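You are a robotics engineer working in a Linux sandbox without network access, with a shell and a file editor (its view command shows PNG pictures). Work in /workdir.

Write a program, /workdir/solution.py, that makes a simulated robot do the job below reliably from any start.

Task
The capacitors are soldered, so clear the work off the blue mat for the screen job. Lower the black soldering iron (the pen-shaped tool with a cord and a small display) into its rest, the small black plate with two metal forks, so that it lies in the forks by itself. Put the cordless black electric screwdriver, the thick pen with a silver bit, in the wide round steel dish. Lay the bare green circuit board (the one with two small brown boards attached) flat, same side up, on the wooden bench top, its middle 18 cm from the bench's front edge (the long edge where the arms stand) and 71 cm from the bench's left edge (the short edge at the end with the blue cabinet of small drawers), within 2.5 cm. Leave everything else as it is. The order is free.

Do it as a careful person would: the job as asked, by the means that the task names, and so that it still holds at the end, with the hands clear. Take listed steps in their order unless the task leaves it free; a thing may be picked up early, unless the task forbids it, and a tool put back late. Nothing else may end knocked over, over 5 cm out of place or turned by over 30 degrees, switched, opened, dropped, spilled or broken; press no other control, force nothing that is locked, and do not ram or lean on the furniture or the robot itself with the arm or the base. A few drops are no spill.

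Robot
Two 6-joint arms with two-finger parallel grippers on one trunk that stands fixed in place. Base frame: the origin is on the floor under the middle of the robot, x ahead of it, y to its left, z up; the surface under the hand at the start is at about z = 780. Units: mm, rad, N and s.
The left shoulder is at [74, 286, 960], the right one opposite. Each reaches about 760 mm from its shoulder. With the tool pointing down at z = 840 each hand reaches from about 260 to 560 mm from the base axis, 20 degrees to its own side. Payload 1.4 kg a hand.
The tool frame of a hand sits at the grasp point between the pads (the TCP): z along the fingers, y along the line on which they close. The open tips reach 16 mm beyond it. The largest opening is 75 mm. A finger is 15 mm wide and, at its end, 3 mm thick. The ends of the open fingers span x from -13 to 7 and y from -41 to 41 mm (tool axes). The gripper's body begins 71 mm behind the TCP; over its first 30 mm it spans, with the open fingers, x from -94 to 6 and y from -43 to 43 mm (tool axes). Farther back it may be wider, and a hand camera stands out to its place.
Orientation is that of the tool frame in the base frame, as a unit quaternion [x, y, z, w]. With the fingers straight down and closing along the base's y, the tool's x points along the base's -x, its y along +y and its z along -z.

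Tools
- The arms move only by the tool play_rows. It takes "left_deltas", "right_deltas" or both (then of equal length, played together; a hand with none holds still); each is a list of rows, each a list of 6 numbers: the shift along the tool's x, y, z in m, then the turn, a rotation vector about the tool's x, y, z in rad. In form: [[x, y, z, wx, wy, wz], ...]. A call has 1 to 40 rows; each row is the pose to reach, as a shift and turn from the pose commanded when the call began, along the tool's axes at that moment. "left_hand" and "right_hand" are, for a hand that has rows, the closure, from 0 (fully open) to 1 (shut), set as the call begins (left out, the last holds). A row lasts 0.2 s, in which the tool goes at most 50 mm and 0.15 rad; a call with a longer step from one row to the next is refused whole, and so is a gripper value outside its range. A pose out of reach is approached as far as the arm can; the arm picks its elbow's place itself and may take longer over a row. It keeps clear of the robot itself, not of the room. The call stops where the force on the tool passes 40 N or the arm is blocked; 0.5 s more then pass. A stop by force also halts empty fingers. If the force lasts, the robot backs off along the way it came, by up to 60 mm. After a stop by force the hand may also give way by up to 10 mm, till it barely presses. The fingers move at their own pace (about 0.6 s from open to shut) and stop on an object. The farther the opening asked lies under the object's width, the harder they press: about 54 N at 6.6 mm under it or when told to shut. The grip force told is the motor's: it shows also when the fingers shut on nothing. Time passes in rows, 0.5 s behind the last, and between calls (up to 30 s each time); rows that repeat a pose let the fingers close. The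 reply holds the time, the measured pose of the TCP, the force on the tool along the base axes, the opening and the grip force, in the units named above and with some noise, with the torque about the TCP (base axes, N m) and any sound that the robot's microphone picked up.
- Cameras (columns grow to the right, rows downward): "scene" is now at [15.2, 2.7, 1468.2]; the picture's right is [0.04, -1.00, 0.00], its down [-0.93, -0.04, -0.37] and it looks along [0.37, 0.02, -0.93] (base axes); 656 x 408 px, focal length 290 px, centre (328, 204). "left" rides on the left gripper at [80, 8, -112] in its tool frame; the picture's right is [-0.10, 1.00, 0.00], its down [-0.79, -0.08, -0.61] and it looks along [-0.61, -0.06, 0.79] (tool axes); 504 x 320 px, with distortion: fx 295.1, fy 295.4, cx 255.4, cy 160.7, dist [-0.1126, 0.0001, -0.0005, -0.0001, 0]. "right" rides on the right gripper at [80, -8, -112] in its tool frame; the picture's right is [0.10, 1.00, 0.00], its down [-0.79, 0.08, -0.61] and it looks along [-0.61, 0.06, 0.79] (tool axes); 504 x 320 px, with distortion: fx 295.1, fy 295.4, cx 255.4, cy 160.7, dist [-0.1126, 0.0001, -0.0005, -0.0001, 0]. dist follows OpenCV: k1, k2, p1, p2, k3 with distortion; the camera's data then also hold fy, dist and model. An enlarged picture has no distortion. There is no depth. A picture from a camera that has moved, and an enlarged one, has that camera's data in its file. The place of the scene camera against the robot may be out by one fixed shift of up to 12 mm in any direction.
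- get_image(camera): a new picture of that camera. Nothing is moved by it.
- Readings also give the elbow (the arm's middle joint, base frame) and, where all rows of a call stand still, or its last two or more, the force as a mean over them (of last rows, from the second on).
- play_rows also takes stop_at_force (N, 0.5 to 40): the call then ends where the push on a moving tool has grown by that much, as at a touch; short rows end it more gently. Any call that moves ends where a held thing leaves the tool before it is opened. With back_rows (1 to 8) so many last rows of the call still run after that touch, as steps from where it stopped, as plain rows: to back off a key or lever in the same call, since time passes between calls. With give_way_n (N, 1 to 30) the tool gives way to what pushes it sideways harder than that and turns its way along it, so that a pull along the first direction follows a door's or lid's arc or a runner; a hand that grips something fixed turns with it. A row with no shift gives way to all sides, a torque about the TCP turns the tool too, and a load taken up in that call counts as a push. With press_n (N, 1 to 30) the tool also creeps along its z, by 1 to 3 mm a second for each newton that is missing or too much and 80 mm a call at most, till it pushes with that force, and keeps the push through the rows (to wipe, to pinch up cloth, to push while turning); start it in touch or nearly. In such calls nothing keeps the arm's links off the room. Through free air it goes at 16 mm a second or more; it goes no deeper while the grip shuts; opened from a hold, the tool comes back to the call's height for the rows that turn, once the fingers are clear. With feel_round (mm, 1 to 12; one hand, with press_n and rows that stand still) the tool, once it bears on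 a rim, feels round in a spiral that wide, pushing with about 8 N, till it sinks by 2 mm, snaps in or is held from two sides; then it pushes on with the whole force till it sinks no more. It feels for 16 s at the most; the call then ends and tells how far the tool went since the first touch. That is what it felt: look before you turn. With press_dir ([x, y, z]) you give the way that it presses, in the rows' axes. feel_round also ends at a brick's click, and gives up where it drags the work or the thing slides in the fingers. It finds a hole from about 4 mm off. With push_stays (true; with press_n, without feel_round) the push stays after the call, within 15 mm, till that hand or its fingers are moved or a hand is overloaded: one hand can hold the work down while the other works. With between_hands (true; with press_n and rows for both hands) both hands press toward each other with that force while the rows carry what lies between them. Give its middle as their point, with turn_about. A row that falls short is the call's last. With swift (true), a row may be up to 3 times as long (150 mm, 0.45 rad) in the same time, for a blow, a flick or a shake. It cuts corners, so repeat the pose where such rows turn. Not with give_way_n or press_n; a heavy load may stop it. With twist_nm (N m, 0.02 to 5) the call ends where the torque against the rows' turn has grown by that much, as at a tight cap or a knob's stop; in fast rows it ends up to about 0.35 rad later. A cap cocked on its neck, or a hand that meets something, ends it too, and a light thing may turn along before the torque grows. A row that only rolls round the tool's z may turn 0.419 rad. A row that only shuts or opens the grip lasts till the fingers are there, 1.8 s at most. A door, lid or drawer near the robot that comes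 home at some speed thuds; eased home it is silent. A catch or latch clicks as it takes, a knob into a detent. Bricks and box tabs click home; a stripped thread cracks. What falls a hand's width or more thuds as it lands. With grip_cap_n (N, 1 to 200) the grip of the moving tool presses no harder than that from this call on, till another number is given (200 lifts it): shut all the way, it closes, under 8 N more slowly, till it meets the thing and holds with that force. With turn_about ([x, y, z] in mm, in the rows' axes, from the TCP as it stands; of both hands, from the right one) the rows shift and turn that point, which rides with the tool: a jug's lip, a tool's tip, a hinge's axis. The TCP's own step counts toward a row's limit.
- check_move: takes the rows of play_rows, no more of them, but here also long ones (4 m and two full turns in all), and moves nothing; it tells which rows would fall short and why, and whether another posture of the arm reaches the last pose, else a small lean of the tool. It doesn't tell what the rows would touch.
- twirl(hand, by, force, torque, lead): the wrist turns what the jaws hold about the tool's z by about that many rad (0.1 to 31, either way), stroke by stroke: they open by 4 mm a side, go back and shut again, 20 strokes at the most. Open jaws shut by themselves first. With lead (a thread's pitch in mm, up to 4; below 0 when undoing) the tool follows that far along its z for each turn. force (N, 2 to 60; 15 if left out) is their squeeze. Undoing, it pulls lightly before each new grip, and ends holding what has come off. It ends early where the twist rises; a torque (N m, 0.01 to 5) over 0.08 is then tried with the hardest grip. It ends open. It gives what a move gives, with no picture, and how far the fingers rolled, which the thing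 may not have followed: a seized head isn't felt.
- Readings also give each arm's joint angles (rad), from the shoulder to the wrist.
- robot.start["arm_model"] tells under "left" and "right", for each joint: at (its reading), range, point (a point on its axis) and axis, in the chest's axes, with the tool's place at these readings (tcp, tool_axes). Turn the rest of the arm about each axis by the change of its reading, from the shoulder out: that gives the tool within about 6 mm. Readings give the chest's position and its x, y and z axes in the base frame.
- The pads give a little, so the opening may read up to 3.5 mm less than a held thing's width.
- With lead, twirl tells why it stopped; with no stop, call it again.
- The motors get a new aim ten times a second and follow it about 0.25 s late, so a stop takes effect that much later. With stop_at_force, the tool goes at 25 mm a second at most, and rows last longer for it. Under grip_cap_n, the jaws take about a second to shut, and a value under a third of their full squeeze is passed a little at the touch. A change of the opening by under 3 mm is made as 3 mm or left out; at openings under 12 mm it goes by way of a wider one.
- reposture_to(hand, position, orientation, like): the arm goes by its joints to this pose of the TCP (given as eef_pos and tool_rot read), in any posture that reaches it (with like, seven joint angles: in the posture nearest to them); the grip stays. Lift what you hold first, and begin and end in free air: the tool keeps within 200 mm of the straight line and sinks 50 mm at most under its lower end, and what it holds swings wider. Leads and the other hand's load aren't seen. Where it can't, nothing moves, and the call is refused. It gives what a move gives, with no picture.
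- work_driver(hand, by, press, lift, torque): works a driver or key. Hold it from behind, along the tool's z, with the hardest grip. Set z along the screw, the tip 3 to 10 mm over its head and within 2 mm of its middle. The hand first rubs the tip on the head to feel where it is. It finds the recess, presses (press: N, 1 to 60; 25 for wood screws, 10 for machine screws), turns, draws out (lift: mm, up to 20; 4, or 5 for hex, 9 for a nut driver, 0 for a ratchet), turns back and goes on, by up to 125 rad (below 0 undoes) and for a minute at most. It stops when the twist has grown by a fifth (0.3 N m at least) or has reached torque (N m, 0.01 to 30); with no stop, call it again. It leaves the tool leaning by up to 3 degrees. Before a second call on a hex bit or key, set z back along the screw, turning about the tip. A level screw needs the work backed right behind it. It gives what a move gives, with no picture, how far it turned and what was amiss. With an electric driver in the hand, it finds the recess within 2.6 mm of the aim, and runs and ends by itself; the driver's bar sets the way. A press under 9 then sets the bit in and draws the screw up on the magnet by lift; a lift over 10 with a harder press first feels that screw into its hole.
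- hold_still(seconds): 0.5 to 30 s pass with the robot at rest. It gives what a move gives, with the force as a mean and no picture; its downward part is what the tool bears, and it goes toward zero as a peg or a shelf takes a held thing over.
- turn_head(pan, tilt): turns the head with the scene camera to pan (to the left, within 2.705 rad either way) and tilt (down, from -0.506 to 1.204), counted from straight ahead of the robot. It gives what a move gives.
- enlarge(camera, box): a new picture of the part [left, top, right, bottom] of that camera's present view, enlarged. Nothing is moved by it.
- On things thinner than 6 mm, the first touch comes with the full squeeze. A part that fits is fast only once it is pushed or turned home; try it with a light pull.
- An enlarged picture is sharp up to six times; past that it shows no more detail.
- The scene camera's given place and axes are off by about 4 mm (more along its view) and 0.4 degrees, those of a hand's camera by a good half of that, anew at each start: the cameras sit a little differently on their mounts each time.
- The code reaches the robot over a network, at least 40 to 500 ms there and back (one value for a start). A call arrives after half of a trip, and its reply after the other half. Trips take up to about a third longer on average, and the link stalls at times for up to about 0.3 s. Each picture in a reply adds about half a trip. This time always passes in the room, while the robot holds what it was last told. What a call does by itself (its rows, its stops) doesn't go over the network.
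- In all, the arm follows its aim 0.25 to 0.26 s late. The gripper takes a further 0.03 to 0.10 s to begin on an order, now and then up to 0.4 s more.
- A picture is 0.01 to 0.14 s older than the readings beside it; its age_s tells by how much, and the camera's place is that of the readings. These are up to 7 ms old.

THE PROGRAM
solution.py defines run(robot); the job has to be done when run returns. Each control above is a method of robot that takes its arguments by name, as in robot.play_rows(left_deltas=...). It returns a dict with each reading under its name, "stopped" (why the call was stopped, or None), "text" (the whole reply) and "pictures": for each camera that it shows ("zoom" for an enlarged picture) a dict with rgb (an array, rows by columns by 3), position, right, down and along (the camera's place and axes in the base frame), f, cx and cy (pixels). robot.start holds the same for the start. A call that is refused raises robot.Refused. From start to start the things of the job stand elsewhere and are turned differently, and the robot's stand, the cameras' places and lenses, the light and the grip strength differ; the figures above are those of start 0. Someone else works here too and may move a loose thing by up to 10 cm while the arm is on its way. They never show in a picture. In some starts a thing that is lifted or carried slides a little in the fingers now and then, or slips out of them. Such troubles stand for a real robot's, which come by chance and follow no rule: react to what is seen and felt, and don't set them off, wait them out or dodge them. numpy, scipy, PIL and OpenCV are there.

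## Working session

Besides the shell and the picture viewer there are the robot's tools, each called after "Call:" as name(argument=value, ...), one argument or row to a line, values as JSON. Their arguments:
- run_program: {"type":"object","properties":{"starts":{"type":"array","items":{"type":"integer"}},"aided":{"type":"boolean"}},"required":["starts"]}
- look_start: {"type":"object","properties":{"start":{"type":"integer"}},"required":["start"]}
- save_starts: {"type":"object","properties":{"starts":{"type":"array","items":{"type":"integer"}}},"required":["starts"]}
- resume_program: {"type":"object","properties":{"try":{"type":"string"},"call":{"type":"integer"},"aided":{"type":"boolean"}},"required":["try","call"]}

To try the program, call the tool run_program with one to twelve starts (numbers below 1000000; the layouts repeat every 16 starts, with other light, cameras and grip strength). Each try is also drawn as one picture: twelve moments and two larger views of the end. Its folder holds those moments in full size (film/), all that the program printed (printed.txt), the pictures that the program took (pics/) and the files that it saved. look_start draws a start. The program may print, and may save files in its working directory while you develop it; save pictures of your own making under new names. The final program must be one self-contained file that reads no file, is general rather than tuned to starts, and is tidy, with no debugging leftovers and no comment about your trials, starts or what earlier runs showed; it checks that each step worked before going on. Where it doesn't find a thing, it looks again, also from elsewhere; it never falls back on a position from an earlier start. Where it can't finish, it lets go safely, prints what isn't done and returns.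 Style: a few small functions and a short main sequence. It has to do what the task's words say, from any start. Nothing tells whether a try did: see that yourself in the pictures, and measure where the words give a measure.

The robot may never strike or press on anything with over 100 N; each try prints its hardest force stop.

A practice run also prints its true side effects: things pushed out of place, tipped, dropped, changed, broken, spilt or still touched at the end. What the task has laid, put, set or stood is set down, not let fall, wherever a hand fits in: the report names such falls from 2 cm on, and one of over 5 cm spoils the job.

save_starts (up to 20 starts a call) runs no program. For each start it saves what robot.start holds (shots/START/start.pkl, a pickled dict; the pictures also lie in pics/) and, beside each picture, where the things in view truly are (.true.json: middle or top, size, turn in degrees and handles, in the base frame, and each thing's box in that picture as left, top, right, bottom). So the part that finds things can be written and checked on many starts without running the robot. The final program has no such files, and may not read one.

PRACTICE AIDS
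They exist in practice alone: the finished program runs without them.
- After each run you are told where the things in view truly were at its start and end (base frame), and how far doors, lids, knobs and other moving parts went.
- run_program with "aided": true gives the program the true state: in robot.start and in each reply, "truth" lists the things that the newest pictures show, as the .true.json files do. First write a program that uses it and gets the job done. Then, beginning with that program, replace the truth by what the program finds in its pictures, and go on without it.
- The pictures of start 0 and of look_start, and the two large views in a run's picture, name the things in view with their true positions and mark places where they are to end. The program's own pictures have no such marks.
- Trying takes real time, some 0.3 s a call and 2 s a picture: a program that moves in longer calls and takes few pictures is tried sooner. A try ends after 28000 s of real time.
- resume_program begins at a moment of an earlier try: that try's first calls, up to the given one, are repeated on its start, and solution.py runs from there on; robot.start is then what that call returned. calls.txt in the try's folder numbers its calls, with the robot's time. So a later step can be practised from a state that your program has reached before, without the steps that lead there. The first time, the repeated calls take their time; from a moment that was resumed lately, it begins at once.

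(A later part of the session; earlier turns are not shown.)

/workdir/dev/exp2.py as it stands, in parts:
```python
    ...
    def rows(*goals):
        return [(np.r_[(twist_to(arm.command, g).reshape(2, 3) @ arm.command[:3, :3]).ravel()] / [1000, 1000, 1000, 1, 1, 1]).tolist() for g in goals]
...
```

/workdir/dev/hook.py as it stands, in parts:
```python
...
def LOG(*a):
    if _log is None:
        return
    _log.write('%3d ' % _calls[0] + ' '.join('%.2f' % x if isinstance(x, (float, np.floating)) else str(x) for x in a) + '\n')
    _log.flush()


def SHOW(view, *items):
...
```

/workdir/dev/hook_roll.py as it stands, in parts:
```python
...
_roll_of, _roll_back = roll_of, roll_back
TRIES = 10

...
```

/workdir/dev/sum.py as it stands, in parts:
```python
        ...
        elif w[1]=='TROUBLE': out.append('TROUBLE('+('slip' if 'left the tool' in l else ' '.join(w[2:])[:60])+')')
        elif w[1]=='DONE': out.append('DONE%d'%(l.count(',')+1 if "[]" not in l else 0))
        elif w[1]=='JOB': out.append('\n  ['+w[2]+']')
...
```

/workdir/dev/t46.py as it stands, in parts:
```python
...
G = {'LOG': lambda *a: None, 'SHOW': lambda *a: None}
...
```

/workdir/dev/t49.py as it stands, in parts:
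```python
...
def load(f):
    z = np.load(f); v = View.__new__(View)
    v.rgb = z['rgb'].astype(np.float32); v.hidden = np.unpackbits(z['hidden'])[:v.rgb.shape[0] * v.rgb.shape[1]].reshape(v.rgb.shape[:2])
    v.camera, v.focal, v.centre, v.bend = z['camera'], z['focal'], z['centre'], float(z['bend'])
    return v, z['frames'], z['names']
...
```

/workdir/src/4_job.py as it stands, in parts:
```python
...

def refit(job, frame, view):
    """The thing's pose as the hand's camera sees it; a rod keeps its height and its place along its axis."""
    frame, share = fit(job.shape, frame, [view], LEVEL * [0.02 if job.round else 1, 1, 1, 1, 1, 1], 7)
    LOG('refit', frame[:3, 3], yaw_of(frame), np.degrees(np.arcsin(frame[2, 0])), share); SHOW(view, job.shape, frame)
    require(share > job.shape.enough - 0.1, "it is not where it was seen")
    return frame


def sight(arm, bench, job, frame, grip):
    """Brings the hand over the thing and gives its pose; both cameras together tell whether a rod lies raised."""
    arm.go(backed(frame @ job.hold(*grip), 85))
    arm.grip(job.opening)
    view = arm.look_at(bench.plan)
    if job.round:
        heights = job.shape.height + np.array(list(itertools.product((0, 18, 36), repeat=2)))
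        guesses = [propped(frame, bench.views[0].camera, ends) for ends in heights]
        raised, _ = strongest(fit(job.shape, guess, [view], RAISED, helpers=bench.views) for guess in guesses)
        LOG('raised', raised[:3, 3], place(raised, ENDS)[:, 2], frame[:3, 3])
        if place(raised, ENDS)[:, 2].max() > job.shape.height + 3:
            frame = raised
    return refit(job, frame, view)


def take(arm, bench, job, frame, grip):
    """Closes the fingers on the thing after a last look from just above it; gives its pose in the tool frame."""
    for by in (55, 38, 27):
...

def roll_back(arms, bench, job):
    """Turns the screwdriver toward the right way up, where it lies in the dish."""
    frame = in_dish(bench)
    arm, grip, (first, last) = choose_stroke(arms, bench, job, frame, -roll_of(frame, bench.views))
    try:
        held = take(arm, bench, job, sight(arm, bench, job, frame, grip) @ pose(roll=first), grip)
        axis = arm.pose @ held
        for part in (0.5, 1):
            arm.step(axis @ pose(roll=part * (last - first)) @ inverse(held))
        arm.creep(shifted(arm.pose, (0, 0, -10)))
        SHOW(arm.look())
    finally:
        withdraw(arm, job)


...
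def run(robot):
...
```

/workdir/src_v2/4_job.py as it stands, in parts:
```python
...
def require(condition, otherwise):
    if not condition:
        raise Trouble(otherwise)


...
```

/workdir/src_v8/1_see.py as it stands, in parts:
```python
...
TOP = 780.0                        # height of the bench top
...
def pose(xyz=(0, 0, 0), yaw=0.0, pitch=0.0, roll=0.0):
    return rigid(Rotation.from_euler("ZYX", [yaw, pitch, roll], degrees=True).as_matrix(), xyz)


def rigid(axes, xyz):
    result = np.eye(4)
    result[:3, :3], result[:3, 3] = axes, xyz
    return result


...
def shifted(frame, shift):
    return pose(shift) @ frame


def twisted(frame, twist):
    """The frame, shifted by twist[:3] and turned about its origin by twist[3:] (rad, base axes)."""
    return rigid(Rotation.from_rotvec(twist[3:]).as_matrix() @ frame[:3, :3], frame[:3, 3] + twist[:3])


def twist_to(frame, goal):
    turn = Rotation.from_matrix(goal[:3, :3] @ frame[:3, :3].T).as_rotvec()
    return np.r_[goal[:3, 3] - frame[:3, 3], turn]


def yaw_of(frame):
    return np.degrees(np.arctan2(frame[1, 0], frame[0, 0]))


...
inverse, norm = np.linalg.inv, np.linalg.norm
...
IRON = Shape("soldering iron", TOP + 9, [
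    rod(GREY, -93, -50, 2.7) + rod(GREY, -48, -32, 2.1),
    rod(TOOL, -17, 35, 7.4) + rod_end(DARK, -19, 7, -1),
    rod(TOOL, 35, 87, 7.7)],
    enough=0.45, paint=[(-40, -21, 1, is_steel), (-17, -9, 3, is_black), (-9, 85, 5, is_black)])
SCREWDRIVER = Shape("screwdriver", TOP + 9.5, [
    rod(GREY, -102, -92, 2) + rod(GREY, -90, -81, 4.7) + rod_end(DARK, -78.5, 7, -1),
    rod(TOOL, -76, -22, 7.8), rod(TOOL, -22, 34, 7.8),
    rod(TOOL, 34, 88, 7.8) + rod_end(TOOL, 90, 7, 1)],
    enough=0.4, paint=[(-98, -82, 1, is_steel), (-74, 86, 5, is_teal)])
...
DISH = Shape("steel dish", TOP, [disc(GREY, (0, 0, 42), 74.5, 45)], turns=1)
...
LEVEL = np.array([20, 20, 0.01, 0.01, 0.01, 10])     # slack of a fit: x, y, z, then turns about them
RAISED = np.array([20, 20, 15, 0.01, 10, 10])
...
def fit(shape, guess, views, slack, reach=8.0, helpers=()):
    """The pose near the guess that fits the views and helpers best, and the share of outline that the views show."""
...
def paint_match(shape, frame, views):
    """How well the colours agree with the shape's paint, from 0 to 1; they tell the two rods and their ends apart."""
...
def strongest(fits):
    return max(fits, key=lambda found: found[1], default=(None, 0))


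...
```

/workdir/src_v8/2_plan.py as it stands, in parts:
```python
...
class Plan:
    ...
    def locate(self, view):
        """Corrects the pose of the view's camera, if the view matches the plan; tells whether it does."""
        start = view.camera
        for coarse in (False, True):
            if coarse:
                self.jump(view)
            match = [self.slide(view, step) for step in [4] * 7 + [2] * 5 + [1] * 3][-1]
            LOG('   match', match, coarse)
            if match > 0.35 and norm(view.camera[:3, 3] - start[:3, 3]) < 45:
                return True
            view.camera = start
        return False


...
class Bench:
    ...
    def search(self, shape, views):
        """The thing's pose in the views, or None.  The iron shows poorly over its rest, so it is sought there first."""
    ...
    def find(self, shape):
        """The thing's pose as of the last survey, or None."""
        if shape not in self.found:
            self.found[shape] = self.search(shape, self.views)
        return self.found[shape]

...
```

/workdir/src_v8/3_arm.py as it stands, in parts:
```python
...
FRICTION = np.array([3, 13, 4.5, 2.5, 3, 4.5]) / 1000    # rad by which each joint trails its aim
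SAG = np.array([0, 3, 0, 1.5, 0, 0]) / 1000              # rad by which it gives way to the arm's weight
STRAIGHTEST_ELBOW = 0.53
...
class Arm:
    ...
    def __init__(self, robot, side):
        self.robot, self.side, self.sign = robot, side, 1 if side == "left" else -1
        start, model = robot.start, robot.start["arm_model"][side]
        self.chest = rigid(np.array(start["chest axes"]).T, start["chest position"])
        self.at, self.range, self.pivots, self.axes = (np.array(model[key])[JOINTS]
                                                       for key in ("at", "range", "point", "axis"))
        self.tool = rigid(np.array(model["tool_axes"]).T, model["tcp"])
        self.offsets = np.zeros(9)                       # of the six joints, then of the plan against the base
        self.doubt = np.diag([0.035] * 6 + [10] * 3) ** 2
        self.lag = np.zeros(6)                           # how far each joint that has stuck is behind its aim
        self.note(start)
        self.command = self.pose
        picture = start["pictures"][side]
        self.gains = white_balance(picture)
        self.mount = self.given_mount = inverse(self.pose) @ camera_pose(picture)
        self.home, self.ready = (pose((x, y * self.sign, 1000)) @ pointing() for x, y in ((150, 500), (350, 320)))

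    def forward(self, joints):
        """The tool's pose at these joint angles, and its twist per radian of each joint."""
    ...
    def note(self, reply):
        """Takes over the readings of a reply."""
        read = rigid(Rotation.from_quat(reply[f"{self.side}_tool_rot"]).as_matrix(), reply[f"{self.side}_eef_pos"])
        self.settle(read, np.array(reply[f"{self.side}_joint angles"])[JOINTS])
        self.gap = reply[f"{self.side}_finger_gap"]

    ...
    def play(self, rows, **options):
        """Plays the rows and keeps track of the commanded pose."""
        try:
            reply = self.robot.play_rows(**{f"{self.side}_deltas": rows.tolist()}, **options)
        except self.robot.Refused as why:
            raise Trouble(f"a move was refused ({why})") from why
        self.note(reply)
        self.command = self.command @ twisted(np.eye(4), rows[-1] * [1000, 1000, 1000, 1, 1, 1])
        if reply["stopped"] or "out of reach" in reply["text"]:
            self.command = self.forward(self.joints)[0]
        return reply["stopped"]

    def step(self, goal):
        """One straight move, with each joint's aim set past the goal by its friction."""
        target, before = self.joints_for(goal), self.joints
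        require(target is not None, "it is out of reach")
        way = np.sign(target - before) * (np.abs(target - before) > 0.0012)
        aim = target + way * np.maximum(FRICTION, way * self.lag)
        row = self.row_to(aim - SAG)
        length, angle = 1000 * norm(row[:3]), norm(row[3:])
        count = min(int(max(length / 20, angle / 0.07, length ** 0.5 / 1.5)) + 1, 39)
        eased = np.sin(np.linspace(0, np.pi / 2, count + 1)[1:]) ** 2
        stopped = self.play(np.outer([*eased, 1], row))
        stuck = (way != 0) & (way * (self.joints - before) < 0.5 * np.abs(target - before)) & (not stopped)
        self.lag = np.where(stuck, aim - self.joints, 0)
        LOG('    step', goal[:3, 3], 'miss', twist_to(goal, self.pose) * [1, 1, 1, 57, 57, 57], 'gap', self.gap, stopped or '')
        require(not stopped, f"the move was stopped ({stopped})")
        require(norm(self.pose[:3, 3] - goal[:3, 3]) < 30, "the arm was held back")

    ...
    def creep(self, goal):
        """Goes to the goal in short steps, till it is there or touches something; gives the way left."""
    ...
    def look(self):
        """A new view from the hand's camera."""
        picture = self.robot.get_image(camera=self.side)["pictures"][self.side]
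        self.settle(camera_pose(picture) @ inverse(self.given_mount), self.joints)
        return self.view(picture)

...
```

View /workdir/v/a.png

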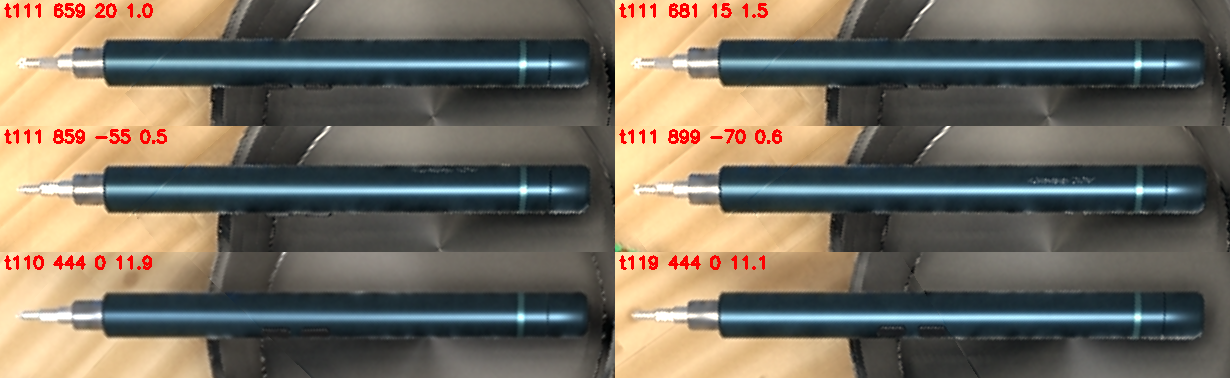

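```bash
cd /workdir/dev && cat > t51.py <<'E'
"""end of a stroke: rod against the dish as seen by the hand, against the truth"""
import sys, glob, re, numpy as np, cv2
from t46 import G
globals().update({k: v for k, v in G.items() if not k.startswith('__')})
from t49 import load
np.set_printoptions(precision=0, suppress=True, linewidth=200)
for log in sorted(glob.glob('/workdir/runs/*/log.txt')):
    L = open(log).read().split('\n'); run = log[:-8]
    if not any(' stroke ' in l for l in L) or not any('TRUTH' in l for l in L): continue
    files = sorted(glob.glob(run + '/view_*.npz'), key=lambda f: int(f.split('_')[-2]))
    if not files: continue
    calls = [int(f[-7:-4]) for f in files]
    def truth(name, call):
        found = [re.search(r"'%s': \(\[([^\]]*)\], ([-\d.]+), ([-\d.]+)" % name, l) for l in L if 'TRUTH' in l and int(l.split()[0]) <= call]
        m = [x for x in found if x][-1]
        return np.array(eval(m[1])), float(m[2]), float(m[3])
    for k, l in enumerate(L):
        if ' stroke ' not in l: continue
        c0 = int(l.split()[0]); c1 = next((int(x.split()[0]) for x in L[k:] if ' JOB ' in x), 9999)
        idx = [i for i, c in enumerate(calls) if c0 < c < c1]
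        if len(idx) < 5: continue
        dish = [np.load(f)['frames'][0] for f in files[:idx[0]] if 'steel dish' in np.load(f)['names']][-1]
        rod_ = load(files[idx[1]])[1][0]; v = load(files[idx[3]])[0]; call = calls[idx[3]]
        t, yaw, tilt = truth('electric screwdriver', call); td = truth('steel parts dish', call)[0]; td[2] = TOP
        R = pose(yaw=yaw)[:3, :3]
        line = f"{run[-13:]:13s} {call} tilt {truth('electric screwdriver', c0)[2]:.0f}>{tilt:.0f}>{truth('electric screwdriver', calls[idx[4]])[2]:.0f} true {(t - td) @ R} err: blind {(rod_[:3, 3] - dish[:3, 3] - t + td) @ R}"
        for slack, reach in (([20, 20, 20, .01, .01, .01], 16), ([20, 20, 5, .01, .01, .01], 16)):
            d, share = fit(DISH, dish, [v], np.array(slack), reach)
            line += f" | {(rod_[:3, 3] - d[:3, 3] - t + td) @ R} {share:.2f}"
        print(line)
E
python3 t51.py
```

```text
s/015_start28 209 tilt 13>13>13 true [-32.  -1.  41.] err: blind [1. 4. 2.] | [0. 4. 0.] 0.96 | [0. 4. 0.] 0.96
s/015_start28 236 tilt 13>74>61 true [-31.   7.  42.] err: blind [ 1. -8.  4.] | [-1.  2. -3.] 0.78 | [-1.  2. -3.] 0.78
s/015_start28 278 tilt 61>16>13 true [-33.  -8.  42.] err: blind [ 2. 11.  1.] | [-4. -2. -2.] 0.84 | [-4. -2. -2.] 0.82
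s/015_start32 236 tilt 13>46>32 true [-28.  -3.  41.] err: blind [-4.  2.  0.] | [-4. -2. -1.] 0.93 | [-4. -2. -1.] 0.93
s/015_start32 277 tilt 32>99>87 true [-28. -10.  41.] err: blind [-0.  6.  2.] | [-2.  0. -3.] 0.91 | [-2.  0. -3.] 0.91
s/015_start32 318 tilt 87>154>86 true [-30. -18.  42.] err: blind [2. 6. 0.] | [-2. -2. -3.] 0.88 | [-2. -2. -3.] 0.88
s/015_start32 360 tilt 86>154>117 true [-28. -14.  41.] err: blind [-3.  4. -0.] | [-4.  2. -3.] 0.81 | [-4.  2. -3.] 0.81
s/015_start33 199 tilt 12>61>61 true [-26.   2.  40.] err: blind [-2. -2.  1.] | [-5.  3.  0.] 0.77 | [-5.  3.  0.] 0.77
s/015_start33 239 tilt 61>121>119 true [-25.   3.  40.] err: blind [-1. -2.  1.] | [-4.  3.  0.] 0.76 | [-4.  3.  0.] 0.76
s/015_start35 200 tilt 12>30>31 true [-29.  -2.  41.] err: blind [0. 2. 0.] | [-0. -1. -1.] 0.93 | [-0. -1. -1.] 0.93
s/015_start35 240 tilt 31>102>88 true [-27.  -5.  41.] err: blind [-1.  3.  0.] | [-1. -1. -4.] 0.91 | [-1. -1. -4.] 0.90
s/015_start35 281 tilt 88>156>146 true [-27.  -8.  41.] err: blind [-0.  3.  0.] | [-1. -0. -3.] 0.88 | [-1. -0. -3.] 0.88
s/015_start38 203 tilt 13>42>32 true [-31.   4.  41.] err: blind [-3. -3. -1.] | [-3. -0.  3.] 0.74 | [-3. -0.  3.] 0.74
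s/015_start38 244 tilt 32>103>90 true [-30.   7.  41.] err: blind [-2. -3. -1.] | [-1. -1.  4.] 0.65 | [-1. -1.  4.] 0.65
s/015_start38 284 tilt 90>31>32 true [-29.   3.  41.] err: blind [-2.  2. -1.] | [-2.  1. -2.] 0.94 | [-2.  1. -2.] 0.94
ns/015_start7 237 tilt 13>70>58 true [-36.  -4.  42.] err: blind [-0.  4. -1.] | [-8. -2. -5.] 0.86 | [-8. -2. -5.] 0.86
ns/015_start7 278 tilt 58>108>116 true [-36.  -6.  42.] err: blind [ 1.  5. -2.] | [-7. -1. -4.] 0.93 | [-7. -1. -4.] 0.93
s/016_start41 185 tilt 12>72>61 true [-30.   8.  41.] err: blind [-0. -6. -0.] | [-3. -1.  2.] 0.77 | [-3. -1.  2.] 0.77
s/016_start41 224 tilt 61>129>119 true [-30.  11.  41.] err: blind [-0. -3. -0.] | [-2.  1.  5.] 0.73 | [-2.  1.  5.] 0.73
s/016_start41 263 tilt 119>164>168 true [-30.  13.  41.] err: blind [-1. -3. -1.] | [-2.  0.  4.] 0.72 | [-2.  0.  4.] 0.72
s/016_start41 302 tilt 168>109>119 true [-31.  14.  41.] err: blind [-1. -3. -1.] | [-0. -1.  5.] 0.72 | [-1. -1.  5.] 0.72
s/016_start41 341 tilt 119>51>61 true [-30.  15.  41.] err: blind [-2. -1.  0.] | [-2.  1.  4.] 0.71 | [-2.  1.  4.] 0.71
s/016_start41 380 tilt 61>17>12 true [-30.  14.  41.] err: blind [-2. -0. -1.] | [-1.  0.  5.] 0.71 | [-2.  0.  5.] 0.71
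s/016_start42 185 tilt 12>71>48 true [-32.   8.  42.] err: blind [ 2. -5. -2.] | [-3. -3. -4.] 0.81 | [-3. -3. -4.] 0.81
s/016_start42 223 tilt 48>115>116 true [-35.  11.  42.] err: blind [ 3. -6. -1.] | [-0. -4. -2.] 0.83 | [-0. -4. -2.] 0.83
s/016_start42 262 tilt 116>165>166 true [-39.  16.  43.] err: blind [ 4. -5. -2.] | [ 1. -4. -2.] 0.82 | [ 1. -4. -2.] 0.82
s/016_start42 300 tilt 166>113>122 true [-38.  18.  43.] err: blind [-1. -4. -1.] | [-4. -3. -0.] 0.80 | [-4. -3. -0.] 0.80
s/016_start42 339 tilt 122>55>122 true [-37.  21.  43.] err: blind [-1. -4. -2.] | [-4. -4. -2.] 0.83 | [-4. -4. -2.] 0.83
s/016_start42 379 tilt 122>52>122 true [-37.  13.  43.] err: blind [ 0. -3. -2.] | [-2. -2. -1.] 0.81 | [-2. -2. -1.] 0.81
s/016_start42 418 tilt 122>52>91 true [-34.   2.  42.] err: blind [-3. -0. -2.] | [-6. -2. -0.] 0.80 | [-6. -2. -0.] 0.80
s/016_start42 457 tilt 91>23>58 true [-33.  -1.  42.] err: blind [-2. -1. -1.] | [-4. -3. -0.] 0.80 | [-4. -3. -0.] 0.80
s/016_start42 497 tilt 58>21>31 true [-33.  -6.  42.] err: blind [-0.  1. -1.] | [-3. -0. -0.] 0.81 | [-3. -0. -0.] 0.81
s/016_start43 259 tilt 12>67>59 true [-30.  -0.  41.] err: blind [ 1.  0. -0.] | [-3.  3. -2.] 0.81 | [-3.  3. -2.] 0.80
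s/016_start43 298 tilt 59>129>118 true [-29.   3.  41.] err: blind [ 0. -2. -0.] | [-4.  1. -2.] 0.81 | [-4.  1. -2.] 0.81
s/016_start43 338 tilt 118>165>168 true [-28.   0.  41.] err: blind [-1.  2. -1.] | [-4.  4. -1.] 0.80 | [-4.  4. -1.] 0.80
s/016_start43 376 tilt 168>114>120 true [-27.  -3.  41.] err: blind [ 0.  3. -1.] | [-3.  4. -1.] 0.82 | [-3.  4. -1.] 0.82
s/016_start43 458 tilt 120>52>62 true [-26.  -6.  41.] err: blind [-1.  3. -1.] | [-4.  3.  0.] 0.81 | [-4.  3.  0.] 0.81
s/016_start43 496 tilt 62>15>12 true [-27.   2.  41.] err: blind [ 1. -3.  2.] | [-11.   1.  -7.] 0.81 | [-11.   1.  -7.] 0.81
s/016_start44 186 tilt 13>71>61 true [-34.   5.  42.] err: blind [ 0. -4. -0.] | [-3. -1.  1.] 0.84 | [-3. -1.  1.] 0.84
s/016_start44 224 tilt 61>132>132 true [-34.   5.  42.] err: blind [-0. -2. -0.] | [-4. -1.  3.] 0.84 | [-4. -1.  3.] 0.84
s/016_start44 262 tilt 132>167>167 true [-34.   5.  42.] err: blind [ 1. -1. -0.] | [-1.  0.  2.] 0.84 | [-1.  0.  2.] 0.84
s/016_start44 300 tilt 167>108>118 true [-34.   5.  42.] err: blind [ 0.  0. -0.] | [-3. -0.  3.] 0.84 | [-3. -0.  3.] 0.84
s/016_start44 339 tilt 118>50>60 true [-34.   3.  42.] err: blind [-0. -1. -1.] | [-3. -0.  2.] 0.84 | [-3. -0.  2.] 0.83
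s/016_start44 377 tilt 60>19>13 true [-34.   1.  42.] err: blind [-0.  1. -1.] | [-3.  1.  2.] 0.84 | [-3.  1.  2.] 0.84
s/016_start45 299 tilt 13>123>111 true [-33. -20.  42.] err: blind [-1. 13.  4.] | [-16.  -0.   4.] 0.71 | [-16.  -0.   5.] 0.69
s/016_start45 343 tilt 111>165>118 true [-35. -28.  43.] err: blind [6. 4. 3.] | [-11.  -4.   4.] 0.86 | [-11.  -4.   4.] 0.86
s/016_start45 383 tilt 118>48>47 true [-34. -18.  42.] err: blind [-3.  2. -0.] | [-6. -2. -1.] 0.63 | [-7. -2. -1.] 0.63
s/016_start45 420 tilt 47>30>40 true [-29. -10.  41.] err: blind [-5. -2.  4.] | [-14.  -2.  -5.] 0.76 | [-14.  -2.  -5.] 0.76
s/016_start46 186 tilt 13>68>31 true [-32.  -9.  42.] err: blind [-1.  4.  2.] | [-6. -0. -2.] 0.91 | [-6. -0. -2.] 0.91
s/016_start46 224 tilt 31>98>89 true [-32.  -0.  41.] err: blind [ 1. -5.  2.] | [ 4. -1.  1.] 0.93 | [ 4. -1.  1.] 0.93
s/016_start46 262 tilt 89>24>31 true [-28.   6.  41.] err: blind [-4. -3. -1.] | [-6. -0.  2.] 0.80 | [-6. -0.  2.] 0.80
s/016_start46 301 tilt 31>44>57 true [-27.  11.  41.] err: blind [-1. -5. -2.] | [-3. -3.  1.] 0.80 | [-3. -3.  1.] 0.80
s/016_start46 339 tilt 57>13>13 true [-29.  12.  41.] err: blind [ 1. -3.  0.] | [ 3.  0. -3.] 0.93 | [ 3. -0. -3.] 0.93
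024_start1013 296 tilt 118>165>167 true [-30.   9.  41.] err: blind [ 6. -7.  0.] | [ 2. -4. -3.] 0.82 | [ 2. -4. -3.] 0.82
024_start1013 334 tilt 167>112>122 true [-31.  15.  42.] err: blind [ 1. -5.  0.] | [-3. -4. -4.] 0.84 | [-3. -4. -4.] 0.84
024_start1013 370 tilt 122>54>64 true [-32.  21.  42.] err: blind [ 1. -4.  1.] | [-3. -4. -5.] 0.84 | [-3. -4. -5.] 0.84
024_start1013 407 tilt 64>15>19 true [-34.  25.  42.] err: blind [ 1. -6. -0.] | [ 0. -8. -3.] 0.80 | [-0. -8. -3.] 0.80
s/028_start73 298 tilt 91>20>15 true [-26.  -7.  41.] err: blind [ 2.  8. -0.] | [-8. -4. -6.] 0.86 | [-8. -4. -6.] 0.86
/030_start108 335 tilt 91>23>89 true [-28.   4.  41.] err: blind [ 0. -2.  1.] | [-3. -1. -1.] 0.83 | [-3. -1. -1.] 0.83
/030_start108 374 tilt 89>23>23 true [-26.   1.  41.] err: blind [-0. -4.  2.] | [-3. -2. -0.] 0.82 | [-3. -2. -0.] 0.82
/030_start108 413 tilt 23>54>59 true [-29.   9.  41.] err: blind [ 3. -4.  1.] | [-0. -2. -0.] 0.85 | [-0. -2. -0.] 0.85
/030_start108 449 tilt 59>14>12 true [-26.   3.  41.] err: blind [-3.  9. -3.] | [-7.  1. -7.] 0.63 | [-8.  1. -7.] 0.63
/030_start111 599 tilt 32>40>33 true [-31.  20.  43.] err: blind [  5. -13.   0.] | [ -9.  -4. -15.] 0.70 | [ -9.  -4. -14.] 0.70
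/030_start111 798 tilt 33>24>62 true [-31.  28.  46.] err: blind [ 2. -9. -0.] | [-13.  -6. -12.] 0.66 | [-13.  -6. -12.] 0.66
/030_start111 838 tilt 62>10>92 true [-31.  29.  46.] err: blind [-1. -8. -0.] | [-16.  -6. -11.] 0.68 | [-16.  -6. -11.] 0.67
```

```bash
cd /workdir/dev && cat > t52.py <<'E'
"""paint in the first look, for right poses and poses shifted along the axis; sizes of located turns"""
import sys, glob, re, numpy as np
from t46 import G
globals().update({k: v for k, v in G.items() if not k.startswith('__')})
from t49 import load
np.set_printoptions(precision=2, suppress=True, linewidth=200)
res = {IRON.name: [], SCREWDRIVER.name: []}; turns = []
shifts = (0, -12, 12, -25, 25, -50, 50)
for log in sorted(glob.glob('/workdir/runs/02[3-8]*/log.txt') + glob.glob('/workdir/runs/030*/log.txt')):
    L = open(log).read().split('\n'); run = log[:-8]; fake = False
    for l in L:
        w = l.split()
        if len(w) < 2: continue
        if w[1] == 'JOB': fake = False; job = w[2]
        if w[1] == 'FAKE' and w[2] in ('soldering', 'screwdriver'): fake = True
        if w[1] == 'locate':
            m = np.array([float(x) for x in re.findall(r'-?\d+\.\d*', l.split('[')[1])]); turns.append((norm(m[3:]), run[-13:], w[0]))
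        if w[1] == 'raised' and not fake:
            f = glob.glob(run + '/view_*_c%03d.npz' % int(w[0]))
            if not f: continue
            v, fr, n = load(f[0]); shape = IRON if n[0] == IRON.name else SCREWDRIVER
            res[n[0]].append(([paint_match(shape, fr[0] @ pose((s, 0, 0)), [v]) for s in shifts], run[-13:], w[0], job))
for n, r in res.items():
    a = np.array([x[0] for x in r]); print(n, len(a), shifts)
    for q in (0, 5, 50, 95): print('  ', q, np.percentile(a, q, axis=0))
    print('  ', [(round(x[0][0], 2), *x[1:]) for x in sorted(r, key=lambda x: x[0][0])[:6]])
print([(round(t, 1), r, c) for t, r, c in sorted(turns)[::-1][:8]])
E
python3 t52.py 2>&1 | sed 's/np.float64//g'
```

```text
soldering iron 21 (0, -12, 12, -25, 25, -50, 50)
   0 [0. 0. 0. 0. 0. 0. 0.]
   5 [0.73 0.41 0.   0.   0.   0.   0.  ]
   50 [1.   1.   0.12 0.   0.   0.35 0.  ]
   95 [1.   1.   0.35 0.15 0.   0.53 0.15]
   [((0.0), '/030_start119', '181', 'lower'), ((0.73), '/030_start108', '104', 'lower'), ((0.73), '/030_start119', '132', 'lower'), ((0.79), '/030_start108', '152', 'lower'), ((0.79), '/030_start119', '216', 'lower'), ((0.88), 's/028_start81', '67', 'lower')]
screwdriver 47 (0, -12, 12, -25, 25, -50, 50)
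   0 [0.1  0.28 0.   0.   0.   0.   0.  ]
   5 [0.31 0.62 0.   0.   0.   0.   0.  ]
   50 [0.73 0.94 0.   0.   0.   0.   0.  ]
   95 [1.   1.   0.77 0.97 0.91 0.27 0.89]
   [((0.1), 's/028_start87', '117', 'put'), ((0.24), '/030_start119', '359', 'put'), ((0.31), '/030_start110', '311', 'put'), ((0.31), '/030_start111', '457', 'put'), ((0.35), '/030_start118', '217', 'put'), ((0.35), '/030_start118', '269', 'put')]
[((15.2), '/030_start111', '884'), ((7.3), 's/025_start54', '12'), ((7.3), 's/026_start54', '12'), ((7.2), 's/026_start70', '12'), ((7.1), '/030_start118', '12'), ((7.0), 's/028_start86', '12'), ((7.0), 's/027_start86', '12'), ((5.9), '/030_start109', '12')]
```

```bash
cd /workdir && python3 - <<'E'
def edit(p, *pairs):
    t = open(p).read()
    for a, b in pairs:
        assert t.count(a) == 1, (p, a, t.count(a))
        t = t.replace(a, b)
    open(p, 'w').write(t)

edit('src/2_plan.py', ('''            if match > 0.35 and norm(view.camera[:3, 3] - start[:3, 3]) < 45:
''', '''            shift, turn = norm(twist_to(start, view.camera).reshape(2, 3), axis=1)
            if match > 0.35 and shift < 45 and np.degrees(turn) < 12:
'''))

edit('src/3_arm.py',
('''        self.tool = rigid(''', '''        self.range[2, 0] = STRAIGHTEST_ELBOW - 0.06
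        self.tool = rigid('''),
('''        self.note(reply)
        self.command = self.command @ twisted(np.eye(4), rows[-1] * [1000, 1000, 1000, 1, 1, 1])
        if reply["stopped"] or "out of reach" in reply["text"]:
            self.command = self.forward(self.joints)[0]
''', '''        before = self.joints
        self.note(reply)
        self.command = self.command @ twisted(np.eye(4), rows[-1] * [1000, 1000, 1000, 1, 1, 1])
        if reply["stopped"]:
            self.command = self.forward(self.joints)[0]
        elif "out of reach" in reply["text"]:
            self.command = self.forward(self.joints + np.sign(self.joints - before) * FRICTION - SAG)[0]
'''),
('''        """One straight move, with each joint's aim set past the goal by its friction."""
''', '''        """One straight move, with each joint's aim set past the goal by its friction but kept within its range."""
'''),
('''        aim = target + way * np.maximum(FRICTION, way * self.lag)
''', '''        aim = np.clip(target + way * np.maximum(FRICTION, way * self.lag), *(self.range + [0.02, -0.02]).T)
'''))

edit('src/4_job.py',
('''    frame, share = fit(job.shape, frame, [view], LEVEL * [0.02 if job.round else 1, 1, 1, 1, 1, 1], 7)
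''', '''    slack = LEVEL * [0.02 if job.round else 1, 1, 1, 1, 1, 1]
    frame, share = strongest(fit(job.shape, frame @ pose((0, aside, 0)), [view], slack, 7) for aside in (0, -9, 9))
'''),
('''            frame = raised
    return refit(job, frame, view)
''', '''            frame = raised
    frame = refit(job, frame, view)
    LOG('paint', paint_match(job.shape, frame, [view]))
    require(job.tries > 1 or paint_match(job.shape, frame, [view]) > 0.4, "it may have been moved along its length")
    return frame
'''),
('''def roll_back(arms, bench, job):
''', '''def centre_in_dish(arm, bench, frame):
    """Shifts the held screwdriver sideways onto the dish's diameter, where it does not roll away."""
    view = arm.look()
    dish, share = fit(DISH, bench.find(DISH), [view], RAISED * [1, 1, 1, 1, 0.001, 0.001], 16)
    aside = pose(yaw=yaw_of(frame))[:3, 1]
    LOG('centre', aside @ (dish[:3, 3] - frame[:3, 3]), share); SHOW(view, DISH, dish)
    if share > 0.5:
        arm.step(shifted(arm.pose, aside * (aside @ (dish[:3, 3] - frame[:3, 3]))))


def roll_back(arms, bench, job):
'''),
('''        arm.creep(shifted(arm.pose, (0, 0, -10)))
''', '''        centre_in_dish(arm, bench, axis)
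        arm.creep(shifted(arm.pose, (0, 0, -10)))
'''))
E
grep -n "STRAIGHTEST_ELBOW\|self.range" src/*.py
```

```text
src/3_arm.py:8:STRAIGHTEST_ELBOW = 0.53
src/3_arm.py:26:        self.at, self.range, self.pivots, self.axes = (np.array(model[key])[JOINTS]
src/3_arm.py:28:        self.range[2, 0] = STRAIGHTEST_ELBOW - 0.06
src/3_arm.py:71:        if joints is None or joints[2] < STRAIGHTEST_ELBOW + margin:
src/3_arm.py:73:        return (joints > self.range[:, 0] + 0.06).all() and (joints < self.range[:, 1] - 0.06).all()
src/3_arm.py:123:        aim = np.clip(target + way * np.maximum(FRICTION, way * self.lag), *(self.range + [0.02, -0.02]).T)
```

```bash
cd /workdir && python3 - <<'E'
def edit(p, *pairs):
    t = open(p).read()
    for a, b in pairs:
        assert t.count(a) == 1, (p, a, t.count(a))
        t = t.replace(a, b)
    open(p, 'w').write(t)
edit('src/3_arm.py',
('''        self.range[2, 0] = STRAIGHTEST_ELBOW - 0.06
''', '''        self.limits = self.range + [0.02, -0.02]
        self.limits[2, 0] = STRAIGHTEST_ELBOW
'''),
('*(self.range + [0.02, -0.02]).T)', '*self.limits.T)'))
edit('src/4_job.py',
('''    frame, share = strongest(fit(job.shape, frame @ pose((0, aside, 0)), [view], slack, 7) for aside in (0, -9, 9))
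''', '''    frame, share = fit(job.shape, guess, [view], slack, 7)
    if share < 0.5:
        frame, share = strongest(fit(job.shape, guess @ pose((0, aside, 0)), [view], slack, 7) for aside in (0, -9, 9))
'''),
('def refit(job, frame, view):', 'def refit(job, guess, view):'))
s = open('dev/sum.py').read()
s = s.replace("        elif w[1]=='DONE'", "        elif w[1]=='centre': out.append('ctr%.0f/%s'%(float(w[2]),w[3]))\n        elif w[1]=='paint': out.append('p'+w[2])\n        elif w[1]=='DONE'")
open('dev/sum.py', 'w').write(s)
E
cat src/*.py dev/hook.py dev/hook_roll.py > solution.py && sed -i 's/^TRIES = 10$/TRIES = 14/' solution.py && python3 -c "import solution" && rm -rf __pycache__
```

```text
(no output)
```

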